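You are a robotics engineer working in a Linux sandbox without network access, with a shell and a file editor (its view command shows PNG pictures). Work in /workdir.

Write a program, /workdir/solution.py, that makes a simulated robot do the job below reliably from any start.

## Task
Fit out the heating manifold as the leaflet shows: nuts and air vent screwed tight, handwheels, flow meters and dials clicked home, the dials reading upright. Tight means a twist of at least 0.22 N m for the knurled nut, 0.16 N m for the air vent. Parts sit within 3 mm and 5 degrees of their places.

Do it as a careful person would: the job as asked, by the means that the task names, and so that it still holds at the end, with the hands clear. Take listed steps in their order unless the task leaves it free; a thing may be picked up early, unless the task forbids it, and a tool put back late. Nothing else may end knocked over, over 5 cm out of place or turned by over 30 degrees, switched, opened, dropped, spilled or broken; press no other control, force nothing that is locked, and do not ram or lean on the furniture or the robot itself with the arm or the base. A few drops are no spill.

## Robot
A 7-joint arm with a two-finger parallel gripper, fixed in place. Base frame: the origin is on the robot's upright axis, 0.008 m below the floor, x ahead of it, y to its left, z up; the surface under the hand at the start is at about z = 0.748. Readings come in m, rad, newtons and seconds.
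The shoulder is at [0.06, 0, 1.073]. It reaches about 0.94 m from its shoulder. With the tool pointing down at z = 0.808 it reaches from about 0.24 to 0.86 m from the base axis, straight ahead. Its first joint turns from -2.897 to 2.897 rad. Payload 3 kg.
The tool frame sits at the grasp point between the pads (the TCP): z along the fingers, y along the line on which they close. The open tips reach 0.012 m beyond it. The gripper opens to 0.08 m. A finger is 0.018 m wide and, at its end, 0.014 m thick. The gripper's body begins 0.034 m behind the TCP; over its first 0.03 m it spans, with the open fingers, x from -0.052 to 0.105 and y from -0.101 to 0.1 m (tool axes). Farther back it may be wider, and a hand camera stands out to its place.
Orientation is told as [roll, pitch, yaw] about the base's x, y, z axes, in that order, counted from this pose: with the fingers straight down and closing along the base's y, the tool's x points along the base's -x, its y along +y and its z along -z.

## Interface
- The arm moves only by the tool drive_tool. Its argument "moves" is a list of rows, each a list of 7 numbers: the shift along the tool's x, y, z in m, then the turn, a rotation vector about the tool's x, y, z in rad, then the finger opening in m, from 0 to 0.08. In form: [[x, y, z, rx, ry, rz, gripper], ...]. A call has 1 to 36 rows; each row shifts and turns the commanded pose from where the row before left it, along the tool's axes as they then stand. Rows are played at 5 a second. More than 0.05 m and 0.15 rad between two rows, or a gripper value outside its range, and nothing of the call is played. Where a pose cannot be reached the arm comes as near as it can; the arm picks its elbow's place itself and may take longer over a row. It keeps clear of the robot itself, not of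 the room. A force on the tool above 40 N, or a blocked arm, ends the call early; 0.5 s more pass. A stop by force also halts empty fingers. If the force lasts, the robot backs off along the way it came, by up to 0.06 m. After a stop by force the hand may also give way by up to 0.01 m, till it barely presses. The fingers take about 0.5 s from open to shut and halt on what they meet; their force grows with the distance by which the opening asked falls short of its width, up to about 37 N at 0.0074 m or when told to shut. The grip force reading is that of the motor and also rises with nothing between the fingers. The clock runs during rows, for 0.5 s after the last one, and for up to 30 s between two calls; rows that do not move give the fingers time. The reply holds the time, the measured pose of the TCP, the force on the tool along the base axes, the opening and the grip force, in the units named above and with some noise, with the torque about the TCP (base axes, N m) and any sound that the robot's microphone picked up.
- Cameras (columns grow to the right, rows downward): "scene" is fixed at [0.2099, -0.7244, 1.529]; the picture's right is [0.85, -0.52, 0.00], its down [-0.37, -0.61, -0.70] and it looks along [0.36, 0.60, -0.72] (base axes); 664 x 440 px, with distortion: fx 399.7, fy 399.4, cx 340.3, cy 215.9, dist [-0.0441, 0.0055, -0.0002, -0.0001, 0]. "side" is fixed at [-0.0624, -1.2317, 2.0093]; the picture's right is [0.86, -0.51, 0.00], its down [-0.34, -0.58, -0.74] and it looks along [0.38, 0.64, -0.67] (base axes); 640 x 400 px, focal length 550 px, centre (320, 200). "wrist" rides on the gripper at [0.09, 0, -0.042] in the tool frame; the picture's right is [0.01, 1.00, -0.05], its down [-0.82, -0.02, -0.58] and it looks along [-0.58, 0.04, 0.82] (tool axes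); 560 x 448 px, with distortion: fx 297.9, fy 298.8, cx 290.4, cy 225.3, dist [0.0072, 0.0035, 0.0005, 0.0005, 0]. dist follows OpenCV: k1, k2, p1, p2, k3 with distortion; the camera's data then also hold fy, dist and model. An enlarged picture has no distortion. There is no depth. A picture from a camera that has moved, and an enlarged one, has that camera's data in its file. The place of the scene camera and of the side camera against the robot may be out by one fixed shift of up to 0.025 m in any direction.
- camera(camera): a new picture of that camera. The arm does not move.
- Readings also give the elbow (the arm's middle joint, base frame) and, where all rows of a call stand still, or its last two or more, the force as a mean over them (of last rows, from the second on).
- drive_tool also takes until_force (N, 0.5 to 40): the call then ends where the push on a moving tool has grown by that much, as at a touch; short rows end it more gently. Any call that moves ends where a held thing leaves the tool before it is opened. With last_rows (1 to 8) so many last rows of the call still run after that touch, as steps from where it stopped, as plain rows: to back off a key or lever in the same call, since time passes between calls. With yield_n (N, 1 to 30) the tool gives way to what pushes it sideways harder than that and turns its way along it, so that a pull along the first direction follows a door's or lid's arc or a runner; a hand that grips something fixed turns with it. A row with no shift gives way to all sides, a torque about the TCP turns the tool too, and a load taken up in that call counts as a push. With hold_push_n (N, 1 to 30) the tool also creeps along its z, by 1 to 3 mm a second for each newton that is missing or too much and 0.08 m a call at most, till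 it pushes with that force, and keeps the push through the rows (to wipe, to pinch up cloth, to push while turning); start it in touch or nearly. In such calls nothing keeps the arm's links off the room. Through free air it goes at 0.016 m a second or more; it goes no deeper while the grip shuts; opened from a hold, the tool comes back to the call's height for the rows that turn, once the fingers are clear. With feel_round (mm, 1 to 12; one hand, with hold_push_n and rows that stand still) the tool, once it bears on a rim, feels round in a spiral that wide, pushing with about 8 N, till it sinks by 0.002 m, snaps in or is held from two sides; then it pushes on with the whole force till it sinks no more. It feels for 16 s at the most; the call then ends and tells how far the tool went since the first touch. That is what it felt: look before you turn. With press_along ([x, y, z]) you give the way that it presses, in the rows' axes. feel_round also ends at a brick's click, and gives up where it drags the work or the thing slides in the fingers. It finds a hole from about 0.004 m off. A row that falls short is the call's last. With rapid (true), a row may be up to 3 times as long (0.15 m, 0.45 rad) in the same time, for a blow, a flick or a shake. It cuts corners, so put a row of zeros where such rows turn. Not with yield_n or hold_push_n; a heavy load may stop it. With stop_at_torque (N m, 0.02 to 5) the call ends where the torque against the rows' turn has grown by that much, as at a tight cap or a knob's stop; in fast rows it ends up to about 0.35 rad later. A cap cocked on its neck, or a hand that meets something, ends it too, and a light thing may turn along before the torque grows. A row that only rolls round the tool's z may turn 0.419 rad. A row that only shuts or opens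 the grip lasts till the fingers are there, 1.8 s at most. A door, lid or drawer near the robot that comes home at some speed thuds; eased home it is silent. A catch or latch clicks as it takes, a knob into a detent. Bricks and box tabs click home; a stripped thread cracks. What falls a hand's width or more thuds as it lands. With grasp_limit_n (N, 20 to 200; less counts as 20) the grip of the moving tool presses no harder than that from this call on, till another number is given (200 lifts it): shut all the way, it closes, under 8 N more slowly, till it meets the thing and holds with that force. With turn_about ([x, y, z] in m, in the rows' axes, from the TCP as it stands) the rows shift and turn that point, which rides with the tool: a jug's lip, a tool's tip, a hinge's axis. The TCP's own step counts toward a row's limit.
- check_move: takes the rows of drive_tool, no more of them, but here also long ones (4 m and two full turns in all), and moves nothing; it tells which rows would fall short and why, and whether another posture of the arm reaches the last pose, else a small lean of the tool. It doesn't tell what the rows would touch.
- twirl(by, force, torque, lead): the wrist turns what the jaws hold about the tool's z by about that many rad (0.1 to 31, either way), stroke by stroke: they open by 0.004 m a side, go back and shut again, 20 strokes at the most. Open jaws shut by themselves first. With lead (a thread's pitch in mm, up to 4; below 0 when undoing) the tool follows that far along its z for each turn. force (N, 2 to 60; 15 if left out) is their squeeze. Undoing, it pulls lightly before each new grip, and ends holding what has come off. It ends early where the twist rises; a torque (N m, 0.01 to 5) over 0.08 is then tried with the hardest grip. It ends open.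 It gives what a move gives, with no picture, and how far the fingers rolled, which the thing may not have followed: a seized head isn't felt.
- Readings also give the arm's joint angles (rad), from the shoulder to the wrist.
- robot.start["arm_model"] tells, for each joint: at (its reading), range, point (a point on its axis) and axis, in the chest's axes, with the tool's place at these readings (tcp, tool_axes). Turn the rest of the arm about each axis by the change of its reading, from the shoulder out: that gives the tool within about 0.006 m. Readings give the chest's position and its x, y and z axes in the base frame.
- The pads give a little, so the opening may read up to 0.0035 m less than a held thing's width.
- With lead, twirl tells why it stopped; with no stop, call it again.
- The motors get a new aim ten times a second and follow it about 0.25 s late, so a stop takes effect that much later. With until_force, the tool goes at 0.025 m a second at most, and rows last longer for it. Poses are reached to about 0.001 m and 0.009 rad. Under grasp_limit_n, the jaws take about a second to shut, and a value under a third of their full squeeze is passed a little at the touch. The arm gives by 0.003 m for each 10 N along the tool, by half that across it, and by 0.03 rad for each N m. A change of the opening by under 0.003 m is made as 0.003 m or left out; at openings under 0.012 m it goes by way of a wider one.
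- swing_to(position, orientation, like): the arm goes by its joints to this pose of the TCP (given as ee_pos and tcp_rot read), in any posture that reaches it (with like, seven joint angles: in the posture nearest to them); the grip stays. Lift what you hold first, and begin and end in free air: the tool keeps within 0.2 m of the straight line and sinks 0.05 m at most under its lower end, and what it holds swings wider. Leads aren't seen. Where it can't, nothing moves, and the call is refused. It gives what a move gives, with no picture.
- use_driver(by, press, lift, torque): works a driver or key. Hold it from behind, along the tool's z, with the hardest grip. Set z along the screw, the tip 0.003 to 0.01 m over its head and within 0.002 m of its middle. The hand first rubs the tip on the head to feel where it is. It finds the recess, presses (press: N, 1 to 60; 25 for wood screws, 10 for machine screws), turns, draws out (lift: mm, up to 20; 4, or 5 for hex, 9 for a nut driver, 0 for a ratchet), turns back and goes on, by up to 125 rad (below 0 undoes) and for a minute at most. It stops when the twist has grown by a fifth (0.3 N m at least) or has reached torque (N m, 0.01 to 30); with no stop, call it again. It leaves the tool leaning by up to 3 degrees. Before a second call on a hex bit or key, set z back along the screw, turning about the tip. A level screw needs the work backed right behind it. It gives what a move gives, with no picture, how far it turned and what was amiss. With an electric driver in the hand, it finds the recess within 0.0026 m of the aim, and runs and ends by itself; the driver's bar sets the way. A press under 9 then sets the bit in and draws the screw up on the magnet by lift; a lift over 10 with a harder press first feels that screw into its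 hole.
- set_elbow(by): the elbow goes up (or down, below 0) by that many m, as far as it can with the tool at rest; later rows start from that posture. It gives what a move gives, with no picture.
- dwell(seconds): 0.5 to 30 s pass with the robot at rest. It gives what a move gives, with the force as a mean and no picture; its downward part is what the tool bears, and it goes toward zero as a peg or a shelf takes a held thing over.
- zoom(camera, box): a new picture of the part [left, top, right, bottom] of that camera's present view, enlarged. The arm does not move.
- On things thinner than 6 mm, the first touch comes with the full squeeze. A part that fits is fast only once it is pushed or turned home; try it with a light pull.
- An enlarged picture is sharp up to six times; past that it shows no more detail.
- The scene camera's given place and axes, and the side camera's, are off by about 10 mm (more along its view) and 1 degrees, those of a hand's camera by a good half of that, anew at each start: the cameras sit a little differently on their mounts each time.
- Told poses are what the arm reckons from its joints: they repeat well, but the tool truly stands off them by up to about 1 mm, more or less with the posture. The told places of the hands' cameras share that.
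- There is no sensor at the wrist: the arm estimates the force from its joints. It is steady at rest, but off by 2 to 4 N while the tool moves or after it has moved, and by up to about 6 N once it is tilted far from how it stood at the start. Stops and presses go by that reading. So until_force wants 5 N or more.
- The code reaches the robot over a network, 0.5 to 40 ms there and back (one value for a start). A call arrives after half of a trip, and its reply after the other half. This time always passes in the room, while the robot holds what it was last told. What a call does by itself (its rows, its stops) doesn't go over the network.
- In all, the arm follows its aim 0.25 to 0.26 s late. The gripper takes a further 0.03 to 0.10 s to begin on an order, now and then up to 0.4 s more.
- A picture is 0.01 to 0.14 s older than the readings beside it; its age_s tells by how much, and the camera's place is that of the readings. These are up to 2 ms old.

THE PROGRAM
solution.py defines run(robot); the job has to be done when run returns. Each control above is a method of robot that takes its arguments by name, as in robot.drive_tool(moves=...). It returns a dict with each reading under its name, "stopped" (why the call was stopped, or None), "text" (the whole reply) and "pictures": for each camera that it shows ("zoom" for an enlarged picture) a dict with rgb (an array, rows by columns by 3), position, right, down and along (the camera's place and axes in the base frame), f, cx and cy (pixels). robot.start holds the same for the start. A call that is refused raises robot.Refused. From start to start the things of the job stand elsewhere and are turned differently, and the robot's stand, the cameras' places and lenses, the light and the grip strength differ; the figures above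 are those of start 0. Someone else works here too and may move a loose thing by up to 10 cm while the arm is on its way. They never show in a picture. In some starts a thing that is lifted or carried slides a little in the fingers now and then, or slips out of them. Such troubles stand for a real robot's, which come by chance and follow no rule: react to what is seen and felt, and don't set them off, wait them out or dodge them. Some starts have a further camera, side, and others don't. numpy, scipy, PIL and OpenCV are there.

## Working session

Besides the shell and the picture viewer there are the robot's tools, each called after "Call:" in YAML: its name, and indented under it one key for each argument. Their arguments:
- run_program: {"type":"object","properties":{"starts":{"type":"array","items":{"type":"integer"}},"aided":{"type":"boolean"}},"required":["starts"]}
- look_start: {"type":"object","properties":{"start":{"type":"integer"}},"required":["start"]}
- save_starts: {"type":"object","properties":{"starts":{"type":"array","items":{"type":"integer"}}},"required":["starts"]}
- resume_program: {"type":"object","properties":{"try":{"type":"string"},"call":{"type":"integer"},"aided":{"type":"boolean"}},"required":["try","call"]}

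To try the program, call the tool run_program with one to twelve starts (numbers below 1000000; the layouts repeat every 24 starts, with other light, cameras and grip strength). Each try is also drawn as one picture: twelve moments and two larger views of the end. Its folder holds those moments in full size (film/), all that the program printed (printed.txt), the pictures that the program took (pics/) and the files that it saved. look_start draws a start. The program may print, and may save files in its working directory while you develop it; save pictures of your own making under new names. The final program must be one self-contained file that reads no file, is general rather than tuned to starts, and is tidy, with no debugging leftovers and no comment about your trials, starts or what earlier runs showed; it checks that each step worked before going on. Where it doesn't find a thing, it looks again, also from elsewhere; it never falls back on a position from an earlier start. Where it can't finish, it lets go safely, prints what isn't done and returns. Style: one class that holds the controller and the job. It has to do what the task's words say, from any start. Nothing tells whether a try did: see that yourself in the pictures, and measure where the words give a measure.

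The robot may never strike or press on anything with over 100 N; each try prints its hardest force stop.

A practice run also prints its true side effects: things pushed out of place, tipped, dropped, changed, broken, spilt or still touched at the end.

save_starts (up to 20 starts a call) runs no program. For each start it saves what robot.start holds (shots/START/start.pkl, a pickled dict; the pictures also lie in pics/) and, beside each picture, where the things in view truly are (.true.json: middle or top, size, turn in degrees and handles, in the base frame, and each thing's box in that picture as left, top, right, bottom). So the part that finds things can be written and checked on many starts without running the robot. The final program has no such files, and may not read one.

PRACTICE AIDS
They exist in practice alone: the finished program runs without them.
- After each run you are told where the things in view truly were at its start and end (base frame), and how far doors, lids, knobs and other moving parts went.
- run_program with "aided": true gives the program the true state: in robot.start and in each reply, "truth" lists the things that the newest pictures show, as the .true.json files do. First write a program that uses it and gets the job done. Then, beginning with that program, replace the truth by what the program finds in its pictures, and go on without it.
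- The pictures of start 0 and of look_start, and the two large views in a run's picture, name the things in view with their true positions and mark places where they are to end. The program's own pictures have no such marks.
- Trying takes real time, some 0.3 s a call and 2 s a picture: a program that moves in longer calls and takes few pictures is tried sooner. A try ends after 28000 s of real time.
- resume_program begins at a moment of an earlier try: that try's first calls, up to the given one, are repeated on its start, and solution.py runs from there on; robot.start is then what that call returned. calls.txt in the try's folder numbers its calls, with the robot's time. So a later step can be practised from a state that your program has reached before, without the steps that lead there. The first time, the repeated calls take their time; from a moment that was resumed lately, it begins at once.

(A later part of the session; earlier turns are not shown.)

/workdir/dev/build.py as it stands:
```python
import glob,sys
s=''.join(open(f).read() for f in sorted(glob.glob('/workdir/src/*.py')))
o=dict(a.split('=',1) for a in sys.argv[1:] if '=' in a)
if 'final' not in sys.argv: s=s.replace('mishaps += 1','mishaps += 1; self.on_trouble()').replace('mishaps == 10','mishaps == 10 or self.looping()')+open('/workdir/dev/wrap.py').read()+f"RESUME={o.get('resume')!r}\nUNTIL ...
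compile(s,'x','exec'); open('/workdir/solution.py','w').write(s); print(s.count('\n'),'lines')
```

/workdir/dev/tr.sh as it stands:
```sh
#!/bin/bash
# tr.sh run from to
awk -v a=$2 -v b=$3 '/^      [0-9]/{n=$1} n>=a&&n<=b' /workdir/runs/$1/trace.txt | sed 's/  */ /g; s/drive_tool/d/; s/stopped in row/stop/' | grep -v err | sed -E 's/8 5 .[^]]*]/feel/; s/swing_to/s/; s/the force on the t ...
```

Call:
run_program:
  starts: [204,205,206,207,208,209,210,211,212,213,214,215]

```text
start 204: the program ran to its end; ended at 1335 s after 463 calls; force stops 2, the hardest at 40 N; side effects: none; picture: runs/070_start204/film.png
truly, at the start (base frame, m): valve insert middle [0.753, 0.273, 0.761], turned 83.0 degrees; valve insert middle [0.756, 0.132, 0.761], turned -42.0 degrees; valve insert middle [0.725, 0.499, 0.761], turned -5.0 degrees; knurled nut middle [0.473, -0.06, 0.746], turned -167.0 degrees; knurled nut middle [0.578, 0.354, 0.746], turned -163.0 degrees; knurled nut middle [0.495, 0.274, 0.746], turned 141.0 degrees; blue handwheel middle [0.585, -0.303, 0.749], turned -97.0 degrees; green handwheel middle [0.431, 0.299, 0.749], turned -96.0 degrees; yellow handwheel middle [0.482, -0.16, 0.749], turned -93.0 degrees; flow meter middle [0.864, -0.314, 0.75], turned 12.0 degrees; flow meter middle [0.723, -0.14, 0.75], turned 76.0 degrees; flow meter middle [0.734, -0.016, 0.75], turned 45.0 degrees; pressure gauge middle [0.495, 0.176, 0.758], turned 26.0 degrees; dial thermometer middle [0.719, 0.075, 0.758], turned -160.0 degrees; air vent middle [0.474, -0.231, 0.754], turned 105.0 degrees; meter block middle [0.698, -0.287, 0.747], turned -61.0 degrees
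truly, at the end (base frame, m): valve insert middle [0.656, 0.104, 0.819], turned 77.0 degrees; valve insert middle [0.653, 0.047, 0.819], turned -37.0 degrees; valve insert middle [0.65, -0.01, 0.819], turned 135.0 degrees; knurled nut middle [0.65, -0.011, 0.811], turned -65.0 degrees; knurled nut middle [0.656, 0.104, 0.811], turned -128.0 degrees; knurled nut middle [0.653, 0.047, 0.811], turned -92.0 degrees; blue handwheel middle [0.656, 0.104, 0.841], turned -136.0 degrees; green handwheel middle [0.653, 0.047, 0.841], turned 163.0 degrees; yellow handwheel middle [0.65, -0.011, 0.841], turned 165.0 degrees; flow meter middle [0.574, -0.007, 0.824], turned -89.0 degrees; flow meter middle [0.576, 0.05, 0.824], turned -92.0 degrees; flow meter middle [0.579, 0.108, 0.824], turned 142.0 degrees; pressure gauge middle [0.658, 0.164, 0.816], turned -93.0 degrees; dial thermometer middle [0.582, 0.167, 0.816], turned -93.0 degrees; air vent middle [0.648, -0.07, 0.823], turned -84.0 degrees; valve block middle [0.678, 0.389, 0.763], turned -54.0 degrees
trouble 345 the fingers did not close on the pressure gauge
|V|V|V|K+|K|K+|As|B|Gs|Y|F|Fs|Fs|Ps|Ts(slip 422) fitted 15 t 1335 real 1743 cpu 153 yaw -92.6

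start 205: the program ran to its end; ended at 1180 s after 407 calls; force stops 0; side effects: none; picture: runs/070_start205/film.png
truly, at the start (base frame, m): valve insert middle [0.559, 0.276, 0.77], turned -36.0 degrees; valve insert middle [0.833, 0.309, 0.77], turned -94.0 degrees; valve insert middle [0.632, 0.399, 0.77], turned -141.0 degrees; knurled nut middle [0.604, 0.531, 0.756], turned 25.0 degrees; knurled nut middle [0.507, 0.243, 0.756], turned 98.0 degrees; knurled nut middle [0.608, -0.239, 0.756], turned -9.0 degrees; blue handwheel middle [0.552, -0.273, 0.759], turned -99.0 degrees; green handwheel middle [0.62, -0.192, 0.759], turned -110.0 degrees; yellow handwheel middle [0.435, 0.377, 0.759], turned -79.0 degrees; flow meter middle [0.819, -0.293, 0.76], turned -32.0 degrees; flow meter middle [0.541, -0.212, 0.759], turned -134.0 degrees; flow meter middle [0.685, -0.383, 0.76], turned -43.0 degrees; pressure gauge middle [0.793, 0.24, 0.768], turned 60.0 degrees; dial thermometer middle [0.507, -0.098, 0.768], turned 99.0 degrees; air vent middle [0.812, -0.149, 0.764], turned 128.0 degrees
truly, at the end (base frame, m): valve insert middle [0.687, 0.133, 0.829], turned -20.0 degrees; valve insert middle [0.691, 0.017, 0.829], turned -79.0 degrees; valve insert middle [0.689, 0.075, 0.829], turned -140.0 degrees; knurled nut middle [0.691, 0.017, 0.821], turned -32.0 degrees; knurled nut middle [0.688, 0.133, 0.821], turned 72.0 degrees; knurled nut middle [0.689, 0.075, 0.821], turned 13.0 degrees; blue handwheel middle [0.688, 0.133, 0.851], turned -105.0 degrees; green handwheel middle [0.689, 0.075, 0.851], turned -178.0 degrees; yellow handwheel middle [0.691, 0.017, 0.851], turned -102.0 degrees; flow meter middle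 [0.612, 0.073, 0.834], turned -105.0 degrees; flow meter middle [0.611, 0.13, 0.834], turned 121.0 degrees; flow meter middle [0.614, 0.015, 0.834], turned -84.0 degrees; pressure gauge middle [0.686, 0.192, 0.826], turned -88.0 degrees; dial thermometer middle [0.609, 0.19, 0.826], turned -88.0 degrees; air vent middle [0.693, -0.042, 0.833], turned 36.0 degrees; valve block middle [0.732, 0.366, 0.757], turned -93.0 degrees
trouble 113 the fingers did not close on the knurled nut
|V|V|V|K|K|Ks|Ass|B|G|Y|Ff|Fs|Ff|P|Tf fitted 15 t 1180 real 1629 cpu 159 yaw -88.2

start 206: the program ran to its end; ended at 1582 s after 554 calls; force stops 1, the hardest at 40 N; side effects: none; picture: runs/070_start206/film.png
truly, at the start (base frame, m): valve insert middle [0.812, 0.175, 0.758], turned 52.0 degrees; valve insert middle [0.472, 0.079, 0.758], turned 27.0 degrees; valve insert middle [0.621, 0.329, 0.758], turned 78.0 degrees; knurled nut middle [0.8, 0.327, 0.741], turned -72.0 degrees; knurled nut middle [0.411, 0.168, 0.741], turned 179.0 degrees; knurled nut middle [0.74, 0.069, 0.741], turned -144.0 degrees; blue handwheel middle [0.413, -0.373, 0.745], turned -98.0 degrees; green handwheel middle [0.563, -0.352, 0.745], turned -95.0 degrees; yellow handwheel middle [0.51, -0.376, 0.745], turned -83.0 degrees; flow meter middle [0.472, -0.595, 0.745], turned 112.0 degrees; flow meter middle [0.337, -0.45, 0.745], turned 161.0 degrees; flow meter middle [0.762, -0.379, 0.745], turned -11.0 degrees; pressure gauge middle [0.679, -0.051, 0.754], turned 35.0 degrees; dial thermometer middle [0.673, -0.163, 0.754], turned -144.0 degrees; air vent middle [0.654, -0.607, 0.75], turned 164.0 degrees; valve block middle [0.645, 0.204, 0.743], turned -46.0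 degrees
truly, at the end (base frame, m): valve insert middle [0.626, -0.121, 0.823], turned 71.0 degrees; valve insert middle [0.623, -0.185, 0.823], turned 33.0 degrees; valve insert middle [0.629, -0.056, 0.823], turned 95.0 degrees; knurled nut middle [0.623, -0.186, 0.815], turned 162.0 degrees; knurled nut middle [0.63, -0.056, 0.815], turned 77.0 degrees; knurled nut middle [0.626, -0.121, 0.815], turned 110.0 degrees; blue handwheel middle [0.63, -0.056, 0.848], turned -36.0 degrees; green handwheel middle [0.626, -0.121, 0.848], turned 151.0 degrees; yellow handwheel middle [0.623, -0.186, 0.848], turned -73.0 degrees; flow meter middle [0.54, -0.116, 0.829], turned -124.0 degrees; flow meter middle [0.543, -0.051, 0.829], turned -142.0 degrees; flow meter middle [0.536, -0.181, 0.829], turned -155.0 degrees; pressure gauge middle [0.633, 0.011, 0.82], turned -93.0 degrees; dial thermometer middle [0.547, 0.016, 0.82], turned -93.0 degrees; air vent middle [0.619, -0.253, 0.828], turned 102.0 degrees; valve block middle [0.645, 0.204, 0.743], turned -46.0 degrees
REFUSED swing_to it found no way there; nothing moved
|V|V|V|K(slip 94)|K|Ks|Ass(slip 220)s|B|Gf|Y|F(slip 332)|F|Fsf|Ps(slip 459)s|Tsf fitted 15 t 1582 real 1965 cpu 226 yaw -93.1

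start 207: the program ran to its end; ended at 1290 s after 392 calls; force stops 0; side effects: none; picture: runs/070_start207/film.png
truly, at the start (base frame, m): valve insert middle [0.478, 0.158, 0.767], turned 98.0 degrees; valve insert middle [0.813, 0.426, 0.767], turned -27.0 degrees; valve insert middle [0.54, 0.366, 0.767], turned 177.0 degrees; knurled nut middle [0.734, 0.194, 0.752], turned -108.0 degrees; knurled nut middle [0.435, 0.253, 0.752], turned 85.0 degrees; knurled nut middle [0.495, 0.326, 0.752], turned -46.0 degrees; blue handwheel middle [0.505, -0.262, 0.756], turned -59.0 degrees; green handwheel middle [0.646, -0.186, 0.756], turned -41.0 degrees; yellow handwheel middle [0.62, -0.305, 0.756], turned -87.0 degrees; flow meter middle [0.768, -0.163, 0.756], turned 157.0 degrees; flow meter middle [0.74, -0.089, 0.756], turned -123.0 degrees; flow meter middle [0.761, -0.265, 0.756], turned 156.0 degrees; pressure gauge middle [0.754, 0.298, 0.764], turned -155.0 degrees; dial thermometer middle [0.456, -0.198, 0.764], turned -46.0 degrees; air vent middle [0.497, -0.459, 0.76], turned -43.0 degrees; valve block middle [0.643, 0.333, 0.754], turned -112.0 degrees
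truly, at the end (base frame, m): valve insert middle [0.664, 0.013, 0.822], turned 103.0 degrees; valve insert middle [0.668, -0.042, 0.822], turned 125.0 degrees; valve insert middle [0.66, 0.069, 0.822], turned -156.0 degrees; knurled nut middle [0.669, -0.042, 0.815], turned 27.0 degrees; knurled nut middle [0.664, 0.013, 0.815], turned -105.0 degrees; knurled nut middle [0.66, 0.069, 0.815], turned 81.0 degrees; blue handwheel middle [0.66, 0.069, 0.844], turned -43.0 degrees; green handwheel middle [0.664, 0.013, 0.844], turned 174.0 degrees; yellow handwheel middle [0.669, -0.042, 0.844], turned -111.0 degrees; flow meter middle [0.586, 0.063, 0.827], turned 93.0 degrees; flow meter middle [0.595, -0.048, 0.827], turned -75.0 degrees; flow meter middle [0.591, 0.008, 0.827], turned -127.0 degrees; pressure gauge middle [0.655, 0.126, 0.82], turned -85.0 degrees; dial thermometer middle [0.582, 0.12, 0.82], turned -85.0 degrees; air vent middle [0.673, -0.099, 0.826], turned 134.0 degrees; valve block middle [0.643, 0.333, 0.754], turned -112.0 degrees
|V|V|V|K|K|K+|As|B|Gs|Y|Fsf|Fs|Fsf|P|Tf fitted 15 t 1290 real 1660 cpu 102 yaw -85.5

start 208: the program ran to its end; ended at 1294 s after 440 calls; force stops 1, the hardest at 40 N; side effects: none; picture: runs/070_start208/film.png
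truly, at the start (base frame, m): valve insert middle [0.567, 0.358, 0.76], turned -96.0 degrees; valve insert middle [0.797, 0.418, 0.76], turned 50.0 degrees; valve insert middle [0.736, 0.534, 0.76], turned 49.0 degrees; knurled nut middle [0.736, 0.424, 0.744], turned -19.0 degrees; knurled nut middle [0.462, 0.478, 0.744], turned -33.0 degrees; knurled nut middle [0.453, 0.375, 0.744], turned -8.0 degrees; blue handwheel middle [0.443, -0.052, 0.748], turned -79.0 degrees; green handwheel middle [0.462, -0.169, 0.748], turned -66.0 degrees; yellow handwheel middle [0.53, -0.157, 0.748], turned -88.0 degrees; flow meter middle [0.566, -0.39, 0.748], turned -29.0 degrees; flow meter middle [0.738, 0.013, 0.748], turned 96.0 degrees; flow meter middle [0.784, -0.111, 0.748], turned 144.0 degrees; pressure gauge middle [0.707, 0.324, 0.757], turned 4.0 degrees; dial thermometer middle [0.728, 0.19, 0.757], turned 44.0 degrees; air vent middle [0.546, -0.281, 0.753], turned 178.0 degrees
truly, at the end (base frame, m): valve insert middle [0.659, 0.118, 0.826], turned -48.0 degrees; valve insert middle [0.655, 0.183, 0.826], turned -158.0 degrees; valve insert middle [0.663, 0.054, 0.826], turned -180.0 degrees; knurled nut middle [0.663, 0.054, 0.818], turned -111.0 degrees; knurled nut middle [0.655, 0.183, 0.818], turned -21.0 degrees; knurled nut middle [0.659, 0.119, 0.818], turned -72.0 degrees; blue handwheel middle [0.655, 0.183, 0.851], turned -74.0 degrees; green handwheel middle [0.659, 0.118, 0.851], turned -32.0 degrees; yellow handwheel middle [0.663, 0.054, 0.851], turned 97.0 degrees; flow meter middle [0.569, 0.178, 0.832], turned 173.0 degrees; flow meter middle [0.577, 0.048, 0.832], turned -106.0 degrees; flow meter middle [0.573, 0.113, 0.832],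 turned -128.0 degrees; pressure gauge middle [0.651, 0.25, 0.823], turned -86.0 degrees; dial thermometer middle [0.565, 0.245, 0.823], turned -86.0 degrees; air vent middle [0.667, -0.013, 0.831], turned -176.0 degrees; valve block middle [0.659, 0.448, 0.746], turned -85.0 degrees
trouble 290 the arm found no free way
survey 310 2 {'the': 1}
|V|V|V|K|K|K|As|B|G|Y(slip 219)s|Ff|Fs|Fs|P|Ts fitted 15 t 1294 real 1716 cpu 172 yaw -86.5

start 209: the program ran to its end; ended at 1595 s after 562 calls; force stops 0; side effects: none; picture: runs/070_start209/film.png
truly, at the start (base frame, m): valve insert middle [0.677, 0.395, 0.77], turned -93.0 degrees; valve insert middle [0.798, 0.202, 0.77], turned -29.0 degrees; valve insert middle [0.748, -0.002, 0.77], turned 49.0 degrees; knurled nut middle [0.831, 0.088, 0.755], turned -176.0 degrees; knurled nut middle [0.595, 0.236, 0.755], turned -98.0 degrees; knurled nut middle [0.477, 0.182, 0.755], turned 90.0 degrees; blue handwheel middle [0.422, -0.483, 0.759], turned -85.0 degrees; green handwheel middle [0.449, -0.272, 0.759], turned -88.0 degrees; yellow handwheel middle [0.521, -0.354, 0.759], turned -109.0 degrees; flow meter middle [0.719, -0.312, 0.759], turned 118.0 degrees; flow meter middle [0.734, -0.403, 0.759], turned 80.0 degrees; flow meter middle [0.549, -0.646, 0.759], turned -24.0 degrees; pressure gauge middle [0.718, -0.079, 0.767], turned 174.0 degrees; dial thermometer middle [0.704, -0.233, 0.767], turned -122.0 degrees; air vent middle [0.661, -0.567, 0.763], turned 152.0 degrees; valve block middle [0.681, 0.175, 0.757], turned -117.0 degrees
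truly, at the end (base frame, m): valve insert middle [0.62, -0.103, 0.827], turned -108.0 degrees; valve insert middle [0.621, -0.046, 0.827], turned 31.0 degrees; valve insert middle [0.62, -0.159, 0.827], turned 55.0 degrees; knurled nut middle [0.62, -0.159, 0.819], turned -13.0 degrees; knurled nut middle [0.621, -0.046, 0.819], turned 138.0 degrees; knurled nut middle [0.621, -0.103, 0.819], turned -40.0 degrees; blue handwheel middle [0.621, -0.046, 0.849], turned -23.0 degrees; green handwheel middle [0.621, -0.103, 0.849], turned -118.0 degrees; yellow handwheel middle [0.62, -0.159, 0.849], turned 171.0 degrees; flow meter middle [0.545, -0.158, 0.832], turned -130.0 degrees; flow meter middle [0.545, -0.102, 0.832], turned -111.0 degrees; flow meter middle [0.546, -0.045, 0.832], turned 81.0 degrees; pressure gauge middle [0.622, 0.012, 0.824], turned -91.0 degrees; dial thermometer middle [0.547, 0.013, 0.824], turned -91.0 degrees; air vent middle [0.619, -0.218, 0.831], turned -55.0 degrees; valve block middle [0.681, 0.175, 0.757], turned -117.0 degrees
trouble 431 the fingers did not close on the pressure gauge
|V|V|V|K|K|Ks|Ass|B|Gf|Y(slip 242)|F(slip 285)|Fs(slip 348)|Fsf|Psss|Ts fitted 15 t 1595 real 1942 cpu 183 yaw -90.7

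start 210: the program ran to its end; ended at 1613 s after 521 calls; force stops 0; side effects: none; picture: runs/070_start210/film.png
truly, at the start (base frame, m): valve insert middle [0.48, 0.197, 0.755], turned 145.0 degrees; valve insert middle [0.672, 0.168, 0.755], turned 30.0 degrees; valve insert middle [0.737, 0.112, 0.755], turned 2.0 degrees; knurled nut middle [0.802, 0.339, 0.74], turned -166.0 degrees; knurled nut middle [0.334, 0.063, 0.74], turned -151.0 degrees; knurled nut middle [0.714, 0.245, 0.74], turned -8.0 degrees; blue handwheel middle [0.445, -0.307, 0.744], turned -85.0 degrees; green handwheel middle [0.519, -0.221, 0.744], turned -72.0 degrees; yellow handwheel middle [0.567, -0.302, 0.744], turned -75.0 degrees; flow meter middle [0.82, -0.325, 0.744], turned -19.0 degrees; flow meter middle [0.717, -0.042, 0.744], turned -144.0 degrees; flow meter middle [0.714, -0.39, 0.744], turned 140.0 degrees; pressure gauge middle [0.463, 0.319, 0.752], turned 64.0 degrees; dial thermometer middle [0.46, -0.381, 0.752], turned 17.0 degrees; air vent middle [0.543, -0.489, 0.749], turned 19.0 degrees; valve block middle [0.609, 0.322, 0.742], turned -95.0 degrees
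truly, at the end (base frame, m): valve insert middle [0.626, 0.063, 0.815], turned 149.0 degrees; valve insert middle [0.625, 0.003, 0.815], turned 30.0 degrees; valve insert middle [0.623, -0.056, 0.815], turned 30.0 degrees; knurled nut middle [0.623, -0.057, 0.808], turned -4.0 degrees; knurled nut middle [0.625, 0.003, 0.808], turned 179.0 degrees; knurled nut middle [0.626, 0.062, 0.808], turned -82.0 degrees; blue handwheel middle [0.626, 0.062, 0.838], turned -36.0 degrees; green handwheel middle [0.625, 0.003, 0.838], turned 152.0 degrees; yellow handwheel middle [0.623, -0.057, 0.838], turned -87.0 degrees; flow meter middle [0.545, 0.005, 0.82], turned -110.0 degrees; flow meter middle [0.544, -0.055, 0.82], turned -132.0 degrees; flow meter middle [0.547, 0.064, 0.82], turned 109.0 degrees; pressure gauge middle [0.627, 0.124, 0.813], turned -92.0 degrees; dial thermometer middle [0.548, 0.125, 0.813], turned -91.0 degrees; air vent middle [0.622, -0.118, 0.82], turned 46.0 degrees; valve block middle [0.609, 0.322, 0.742], turned -95.0 degrees
|V|V|V|K|Ks|Ks|As|B|G|Y|Fsf|Fsf|Fsf|P(slip 376)s(slip 425)sf|T fitted 15 t 1612 real 2096 cpu 192 yaw -91.4

start 211: the program ran to its end; ended at 1205 s after 386 calls; force stops 1, the hardest at 48 N; side effects: none; picture: runs/070_start211/film.png
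truly, at the start (base frame, m): valve insert middle [0.863, 0.351, 0.758], turned 86.0 degrees; valve insert middle [0.662, 0.416, 0.758], turned 159.0 degrees; valve insert middle [0.511, 0.212, 0.758], turned -90.0 degrees; knurled nut middle [0.484, -0.172, 0.742], turned 162.0 degrees; knurled nut middle [0.815, 0.261, 0.742], turned 10.0 degrees; knurled nut middle [0.62, 0.312, 0.742], turned -30.0 degrees; blue handwheel middle [0.536, -0.193, 0.746], turned -77.0 degrees; green handwheel middle [0.429, 0.174, 0.746], turned -98.0 degrees; yellow handwheel middle [0.618, -0.345, 0.746], turned -115.0 degrees; flow meter middle [0.751, 0.002, 0.746], turned 20.0 degrees; flow meter middle [0.501, -0.281, 0.746], turned 179.0 degrees; flow meter middle [0.843, -0.303, 0.746], turned -31.0 degrees; pressure gauge middle [0.775, 0.174, 0.755], turned -98.0 degrees; dial thermometer middle [0.764, 0.064, 0.755], turned 26.0 degrees; air vent middle [0.739, -0.457, 0.751], turned -98.0 degrees; valve block middle [0.747, 0.343, 0.744], turned -94.0 degrees
truly, at the end (base frame, m): valve insert middle [0.692, -0.023, 0.822], turned -121.0 degrees; valve insert middle [0.694, 0.04, 0.822], turned 164.0 degrees; valve insert middle [0.696, 0.103, 0.822], turned -75.0 degrees; knurled nut middle [0.694, 0.039, 0.814], turned -50.0 degrees; knurled nut middle [0.692, -0.023, 0.814], turned -39.0 degrees; knurled nut middle [0.696, 0.102, 0.813], turned -44.0 degrees; blue handwheel middle [0.696, 0.102, 0.846], turned -94.0 degrees; green handwheel middle [0.694, 0.039, 0.846], turned -63.0 degrees; yellow handwheel middle [0.692, -0.023, 0.846], turned 143.0 degrees; flow meter middle [0.612, 0.105, 0.827], turned -141.0 degrees; flow meter middle [0.61, 0.042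, 0.827], turned -130.0 degrees; flow meter middle [0.608, -0.021, 0.827], turned -112.0 degrees; pressure gauge middle [0.698, 0.167, 0.819], turned -92.0 degrees; dial thermometer middle [0.614, 0.17, 0.819], turned -91.0 degrees; air vent middle [0.69, -0.089, 0.826], turned -36.0 degrees; valve block middle [0.747, 0.343, 0.744], turned -94.0 degrees
|Vs|V|Vf|K|K|K|As|B|G|Y|Ff|Ff|Fsf|P|Tsf fitted 15 t 1205 real 1588 cpu 107 yaw -91.5

start 212: the program ran to its end; ended at 1506 s after 537 calls; force stops 0; side effects: none; picture: runs/070_start212/film.png
truly, at the start (base frame, m): valve insert middle [0.437, 0.446, 0.754], turned -90.0 degrees; valve insert middle [0.489, 0.353, 0.754], turned 105.0 degrees; valve insert middle [0.592, 0.49, 0.754], turned -2.0 degrees; knurled nut middle [0.455, 0.256, 0.739], turned -82.0 degrees; knurled nut middle [0.72, 0.367, 0.739], turned 25.0 degrees; knurled nut middle [0.765, 0.308, 0.739], turned 55.0 degrees; blue handwheel middle [0.836, -0.226, 0.742], turned -82.0 degrees; green handwheel middle [0.447, -0.261, 0.742], turned -84.0 degrees; yellow handwheel middle [0.593, -0.162, 0.742], turned -74.0 degrees; flow meter middle [0.855, -0.098, 0.743], turned -111.0 degrees; flow meter middle [0.583, -0.43, 0.743], turned -152.0 degrees; flow meter middle [0.467, -0.362, 0.743], turned -35.0 degrees; pressure gauge middle [0.709, 0.449, 0.747], turned 95.0 degrees; dial thermometer middle [0.472, -0.148, 0.751], turned -152.0 degrees; air vent middle [0.471, -0.023, 0.747], turned -153.0 degrees; meter block middle [0.647, -0.23, 0.74], turned -142.0 degrees
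truly, at the end (base frame, m): valve insert middle [0.637, 0.185, 0.813], turned -84.0 degrees; valve insert middle [0.638, 0.126, 0.813], turned 110.0 degrees; valve insert middle [0.638, 0.067, 0.813], turned -32.0 degrees; knurled nut middle [0.637, 0.185, 0.805], turned -148.0 degrees; knurled nut middle [0.638, 0.067, 0.806], turned 82.0 degrees; knurled nut middle [0.637, 0.126, 0.806], turned 8.0 degrees; blue handwheel middle [0.637, 0.185, 0.836], turned -76.0 degrees; green handwheel middle [0.637, 0.126, 0.836], turned -152.0 degrees; yellow handwheel middle [0.638, 0.067, 0.836], turned 5.0 degrees; flow meter middle [0.559, 0.067, 0.818], turned -125.0 degrees; flow meter middle [0.558, 0.184, 0.818], turned 157.0 degrees; flow meter middle [0.559, 0.125, 0.818], turned 104.0 degrees; pressure gauge middle [0.637, 0.246, 0.81], turned -90.0 degrees; dial thermometer middle [0.558, 0.245, 0.81], turned -90.0 degrees; air vent middle [0.638, 0.006, 0.818], turned 45.0 degrees; valve block middle [0.661, 0.431, 0.74], turned -90.0 degrees
trouble 172 the fingers did not close on the knurled nut
|V|V|V|K|K|K(slip 133)s|As(slip 236)s(slip 277)sf|Bsf|G|Y|F|Ff|Fs|Ps|T fitted 15 t 1506 real 1928 cpu 299 yaw -89.7

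start 213: the program ran to its end; ended at 1334 s after 425 calls; force stops 0; side effects: none; picture: runs/070_start213/film.png
truly, at the start (base frame, m): valve insert middle [0.78, 0.136, 0.755], turned -83.0 degrees; valve insert middle [0.782, 0.074, 0.755], turned -30.0 degrees; valve insert middle [0.821, 0.301, 0.755], turned -148.0 degrees; knurled nut middle [0.656, 0.486, 0.739], turned 36.0 degrees; knurled nut middle [0.525, 0.05, 0.739], turned -136.0 degrees; knurled nut middle [0.638, 0.197, 0.739], turned -14.0 degrees; blue handwheel middle [0.462, -0.338, 0.742], turned -117.0 degrees; green handwheel middle [0.61, -0.311, 0.742], turned -117.0 degrees; yellow handwheel middle [0.56, -0.245, 0.742], turned -108.0 degrees; flow meter middle [0.799, -0.397, 0.743], turned -83.0 degrees; flow meter middle [0.608, -0.492, 0.743], turned 101.0 degrees; flow meter middle [0.763, -0.073, 0.743], turned -4.0 degrees; pressure gauge middle [0.605, 0.33, 0.752], turned -120.0 degrees; dial thermometer middle [0.742, 0.01, 0.752], turned 67.0 degrees; air vent middle [0.483, -0.236, 0.748], turned 41.0 degrees
truly, at the end (base frame, m): valve insert middle [0.689, -0.032, 0.819], turned -77.0 degrees; valve insert middle [0.685, -0.095, 0.819], turned 144.0 degrees; knurled nut middle [0.693, 0.032, 0.811], turned 96.0 degrees; knurled nut middle [0.685, -0.096, 0.811], turned -107.0 degrees; knurled nut middle [0.689, -0.032, 0.811], turned 107.0 degrees; blue handwheel middle [0.693, 0.032, 0.844], turned 103.0 degrees; green handwheel middle [0.689, -0.032, 0.844], turned -49.0 degrees; yellow handwheel middle [0.685, -0.096, 0.844], turned -125.0 degrees; flow meter middle [0.6, -0.09, 0.825], turned -163.0 degrees; flow meter middle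 [0.604, -0.027, 0.825], turned -151.0 degrees; flow meter middle [0.608, 0.037, 0.825], turned 46.0 degrees; pressure gauge middle [0.697, 0.098, 0.816], turned -93.0 degrees; dial thermometer middle [0.612, 0.103, 0.816], turned -94.0 degrees; air vent middle [0.681, -0.161, 0.824], turned 10.0 degrees; valve block middle [0.746, 0.314, 0.74], turned -106.0 degrees; leaflet middle [0.963, 0.002, 0.868], turned -96.0 degrees
|V|V|Vs|K-|Ks|Ks+|As|B|G|Y|F|F|Fs|P|Ts fitted 15 t 1334 real 1725 cpu 130 yaw -93.4

start 214: the program ran to its end; ended at 1207 s after 382 calls; force stops 0; side effects: none; picture: runs/070_start214/film.png
truly, at the start (base frame, m): valve insert middle [0.875, 0.27, 0.754], turned 18.0 degrees; valve insert middle [0.568, 0.396, 0.754], turned -75.0 degrees; valve insert middle [0.738, 0.12, 0.754], turned 138.0 degrees; knurled nut middle [0.449, 0.284, 0.739], turned -66.0 degrees; knurled nut middle [0.802, -0.007, 0.739], turned -150.0 degrees; knurled nut middle [0.604, 0.307, 0.739], turned -62.0 degrees; blue handwheel middle [0.587, -0.341, 0.743], turned -81.0 degrees; green handwheel middle [0.647, -0.203, 0.743], turned -91.0 degrees; yellow handwheel middle [0.668, -0.335, 0.743], turned -45.0 degrees; flow meter middle [0.578, -0.265, 0.743], turned -143.0 degrees; flow meter middle [0.494, -0.295, 0.743], turned 117.0 degrees; flow meter middle [0.714, -0.52, 0.743], turned -127.0 degrees; pressure gauge middle [0.798, 0.152, 0.751], turned 150.0 degrees; dial thermometer middle [0.843, -0.263, 0.751], turned -139.0 degrees; air vent middle [0.471, -0.212, 0.747], turned 115.0 degrees
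truly, at the end (base frame, m): valve insert middle [0.697, -0.055, 0.811], turned -176.0 degrees; valve insert middle [0.688, 0.059, 0.811], turned 86.0 degrees; valve insert middle [0.693, 0.002, 0.811], turned 132.0 degrees; knurled nut middle [0.693, 0.002, 0.804], turned 9.0 degrees; knurled nut middle [0.697, -0.055, 0.804], turned 9.0 degrees; knurled nut middle [0.688, 0.059, 0.804], turned -127.0 degrees; blue handwheel middle [0.688, 0.059, 0.833], turned -76.0 degrees; green handwheel middle [0.693, 0.002, 0.833], turned -149.0 degrees; yellow handwheel middle [0.697, -0.055, 0.833], turned -147.0 degrees; flow meter middle [0.621, -0.061, 0.816], turned -147.0 degrees; flow meter middle [0.617, -0.004, 0.816], turned -100.0 degrees; flow meter middle [0.612, 0.053, 0.816], turned 114.0 degrees; pressure gauge middle [0.684, 0.118, 0.809], turned -85.0 degrees; dial thermometer middle [0.608, 0.112, 0.809], turned -85.0 degrees; air vent middle [0.702, -0.114, 0.816], turned -123.0 degrees; valve block middle [0.756, 0.281, 0.741], turned -126.0 degrees
|Vf|V|V|Kf|Kf+|K|As|Bf|Gsf|Y|F|Ff|F|Pf|Tsf fitted 15 t 1207 real 1570 cpu 86 yaw -85.6

start 215: the program ran to its end; ended at 1148 s after 385 calls; force stops 0; side effects: none; picture: runs/070_start215/film.png
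truly, at the start (base frame, m): valve insert middle [0.553, 0.174, 0.771], turned -46.0 degrees; valve insert middle [0.719, 0.094, 0.771], turned -148.0 degrees; valve insert middle [0.544, 0.235, 0.771], turned 88.0 degrees; knurled nut middle [0.76, 0.288, 0.756], turned 174.0 degrees; knurled nut middle [0.493, -0.511, 0.756], turned 64.0 degrees; knurled nut middle [0.765, 0.16, 0.756], turned -101.0 degrees; blue handwheel middle [0.589, -0.337, 0.76], turned -33.0 degrees; green handwheel middle [0.533, -0.245, 0.76], turned -91.0 degrees; yellow handwheel middle [0.485, 0.027, 0.76], turned -92.0 degrees; flow meter middle [0.788, -0.446, 0.76], turned -79.0 degrees; flow meter middle [0.769, -0.061, 0.76], turned 63.0 degrees; flow meter middle [0.778, -0.374, 0.76], turned -163.0 degrees; pressure gauge middle [0.573, 0.327, 0.768], turned 149.0 degrees; dial thermometer middle [0.892, -0.221, 0.768], turned -32.0 degrees; air vent middle [0.506, -0.33, 0.765], turned -152.0 degrees; meter block middle [0.721, -0.317, 0.758], turned -131.0 degrees
truly, at the end (base frame, m): valve insert middle [0.668, -0.042, 0.831], turned -16.0 degrees; valve insert middle [0.669, -0.101, 0.831], turned -151.0 degrees; valve insert middle [0.667, 0.017, 0.831], turned 141.0 degrees; knurled nut middle [0.667, 0.018, 0.823], turned -101.0 degrees; knurled nut middle [0.668, -0.042, 0.823], turned 46.0 degrees; knurled nut middle [0.669, -0.101, 0.823], turned -15.0 degrees; blue handwheel middle [0.667, 0.018, 0.854], turned -117.0 degrees; green handwheel middle [0.668, -0.042, 0.854], turned 145.0 degrees; yellow handwheel middle [0.669, -0.101, 0.854], turned -115.0 degrees; flow meter middle [0.589, -0.043, 0.836], turned -108.0 degrees; flow meter middle [0.59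, -0.103, 0.836], turned -128.0 degrees; flow meter middle [0.588, 0.016, 0.836], turned 122.0 degrees; pressure gauge middle [0.666, 0.079, 0.828], turned -89.0 degrees; dial thermometer middle [0.587, 0.078, 0.828], turned -90.0 degrees; air vent middle [0.67, -0.163, 0.836], turned 46.0 degrees; valve block middle [0.678, 0.326, 0.758], turned -134.0 degrees
|V|V|V|K|K+|K|As|B|Gf|Y|F|Fs|Fsf|Pf|Ts fitted 15 t 1148 real 1565 cpu 110 yaw -89.4
```

```bash
cd /workdir && python dev/build.py final && rm -rf tmp/src_v11 && cp -r src tmp/src_v11 && cp solution.py tmp/final_v11.py && awk 'length>100' solution.py | wc -l; for n in 204 206 208 211; do echo == $n; grep -i "twirl" runs/070_start$n/trace.txt | grep -v "twist" | grep -i "force\|limit" | sed 's/  */ /g' | cut -c1-260; done; echo; dev/tr.sh 070_start208 284 296 200
```

```text
1538 lines
0
== 204
 181 673.5 twirl 17.0 25 0.3 1.5 > [647.5 -70.2 836.8] F [-1.8, -2.0, 0.8] Mz 0.18 o 0.0303 11.0 q [-0.5, 0.5, 0.3, 2.1, -0.3, 0.6, -1.8] the force on the tool passed its limit at 40 N (the readings {'fingers rolled': 0.0, 'strokes': 0}
 183 675.8 twirl 17.0 25 0.3 1.5 > [647.5 -70.2 837.8] F [-1.5, -1.1, 2.2] Mz 0.11 o 0.0306 9.8 q [-0.5, 0.5, 0.4, 2.1, -0.3, 0.6, -2.0] the force on the tool passed its limit at 40 N (the readings {'fingers rolled': 0.0, 'strokes': 0}
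== 206
== 208
 175 647.2 twirl 17.0 25 0.3 1.5 > [667.8 -13.4 846.4] F [-1.6, -0.1, 0.8] Mz 0.0 o 0.0343 10.9 q [-0.4, 0.5, 0.3, 2.0, -0.3, 0.7, -1.8] the force on the tool passed its limit at 40 N (the readings {'fingers rolled': 0.0, 'strokes': 0}
== 211

 284 960.2 d 4 [ 0.2 5.8 -0.5 0. 0. 0. ] 6 > [562.5 181.7 848.5] F [-0.8, -0.6, -3.2] Mz -0.18 o 0.015 30.1 stop 4: touch
 foot [-61.1 -40.1 61.3] True
 285 961.3 d 3 [ 0. -0.3 -0.3 0. 0. 0. ] > [562.5 181.6 848.5] F [-0.7, -0.3, -3.7] Mz -0.18 o 0.015 29.4 
 286 962.6 d 4 [ 0. -6. 0. 0. 0. 0.] 6 > [561.8 180.9 848.7] F [0.6, -0.3, -2.2] Mz -0.03 o 0.015 29.7 stop 4: touch
 foot [-60.4 -40.7 61.5] True
 287 963.8 d 3 [0. 0.7 0.2 0. 0. 0. ] > [561.7 181.4 848.6] F [0.4, -1.3, -1.3] Mz -0.01 o 0.015 30.1 
 feels 1 [-60.9 -40.8 61.4]
 288 966.4 d 15 [16.3 0.2 7.3 0. 0. 0. ] 28 > [561.4 180.6 846.8] F [0.7, -1.2, -2.8] Mz -0.04 o 0.015 29.8 stop 11: touch
 foot [-60.5 -40.5 59.7] True
 289 967.5 d 2 [0. 0. 0. 0. 0. 0.] > [561.3 181.5 846.1] F [-0.4, -1.9, -2.5] Mz 0.12 o 0.0281 0.1 
 290 969.7 d 8 [-110. -3.4 -53.1 0. 0. 0. ] > [561. 181.3 968.4] F [-1.0, -0.9, -2.9] Mz -0.07 o 0.0281 0.1 
STEP 11 flow meter (0, -40) after call 290 t 969.7
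 TROUBLE the arm found no free way [-64.4 -47.7 215.1]
 291 972.1 s [1.92, 0.67, -1.2, 2.56, 0.93, -0.28, 0.44] 0.02 > [550.3 210.4 972.5] F [0.5, -0.9, -2.5] Mz 0.03 o 0.0281 0.0 
 292 978.0 s [1.14, -0.57, -1.08, 2.51, 0.0, 0.09, -3.51] 0.08 > [ 616.3 36. 1147.8] F [0.0, 0.1, -2.1] Mz -0.08 o 0.0281 0.1 
 293 979.2 s [1.14, -0.27, -1.08, 2.51, 0.0, 0.09, -3.51] 0.01 > [ 620.4 45.4 1067. ] F [-0.1, 1.2, -1.2] Mz -0.17 o 0.0281 0.1 
 294 980.5 d 2 [0. 0. 0. 0. 0. 0.] > [ 620.4 45.4 1067.2] F [-0.1, 0.8, -1.3] Mz -0.16 o 0.08 0.0 
 295 980.5 camera wrist >
 296 983.2 s [0.61, 0.14, -0.06, 2.14, -0.89, 0.21, -2.08] 0.04 > [ 600.7 375.1 1067.4] F [-0.8, 0.3, -1.9] Mz -0.2 o 0.08 0.1 
```

```bash
cd /workdir && for n in 206 211; do echo == $n; grep -n -B5 -A3 "passed its limit" runs/070_start$n/trace.txt | grep -v " err " | sed 's/  */ /g' | cut -c1-240; done
```

```text
== 206
870- 549 1571.1 zoom wrist [168, 157, 328, 285] >
871- 550 1572.3 swing_to [0.03, 0.04, 0.0, 2.43, -0.0, 0.67, -0.2] 0.12 > [547.6 15.1 928.8] F [0.0, -1.2, -0.1] Mz 0.03 o 0.0595 0.1 
872- 551 1573.4 drive_tool 2 [0. 0. 0. 0. 0. 0.] > [547.5 15.1 928.7] F [-0.2, -1.0, -0.2] Mz 0.04 o 0.0 23.4 
873- 552 1574.8 drive_tool 4 [ 0. 0. 55.3 0. 0. 0. ] > [547. 14.9 873.1] F [0.9, -1.2, -1.2] Mz -0.06 o 0.0 22.9 
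875: 553 1580.1 drive_tool 34 [ 0. 0. 40. 0. 0. 0.] 28 > [548.1 14.3 853.5] F [0.9, -0.2, 0.2] Mz -0.16 o 0.0 0.0 q [-0.1, 0.2, 0.1, 2.4, -0.0, 0.5, -0.2] stopped in row 25: the force on the tool passed its limit at {'heard': 'snap'}
876- 554 1581.9 drive_tool 6 [ 0. 0. -74.8 0. 0. 0. ] > [548. 15.3 928.3] F [0.7, 0.5, -1.6] Mz -0.02 o 0.0 0.0 
== 211
424- 258 923.4 drive_tool 4 [ 0. -6. 0. 0. 0. 0.] 6 > [607.5 108.9 842.4] F [-0.5, -1.6, 7.0] Mz 0.12 o 0.0145 29.0 stopped in row 3: the force on the tool changed by as much a 
425- foot [-59.2 -37.8 60.1] True
426- 259 924.5 drive_tool 3 [0. 0.9 0.2 0. 0. 0. ] > [607.5 108.7 842.2] F [0.3, -0.5, 11.0] Mz 0.17 o 0.0145 29.1 
428- feels 1 [-59.2 -37.9 59.8]
429: 260 927.2 drive_tool 16 [-17.2 -0.5 6.3 0. 0. 0. ] 28 > [606.7 109.5 837.2] F [-0.3, -3.0, 3.2] Mz 0.14 o 0.0145 28.8 q [1.1, 0.6, -0.7, 2.2, -1.6, 0.8, -0.4] stopped in row 11: the force on the tool passed its limit at {'heard': 'snap
430- foot [-59.4 -38.6 55.1] True
431- 261 928.3 drive_tool 2 [0. 0. 0. 0. 0. 0.] > [606.7 109.5 837.2] F [-0.1, -3.2, 0.5] Mz 0.26 o 0.0276 0.1 
432- 262 930.0 drive_tool 6 [ 86.6 -0.1 -32.6 0. 0. 0. ] > [606.2 109.6 929.1] F [0.1, -0.4, 0.9] Mz 0.0 o 0.0276 0.0 
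```

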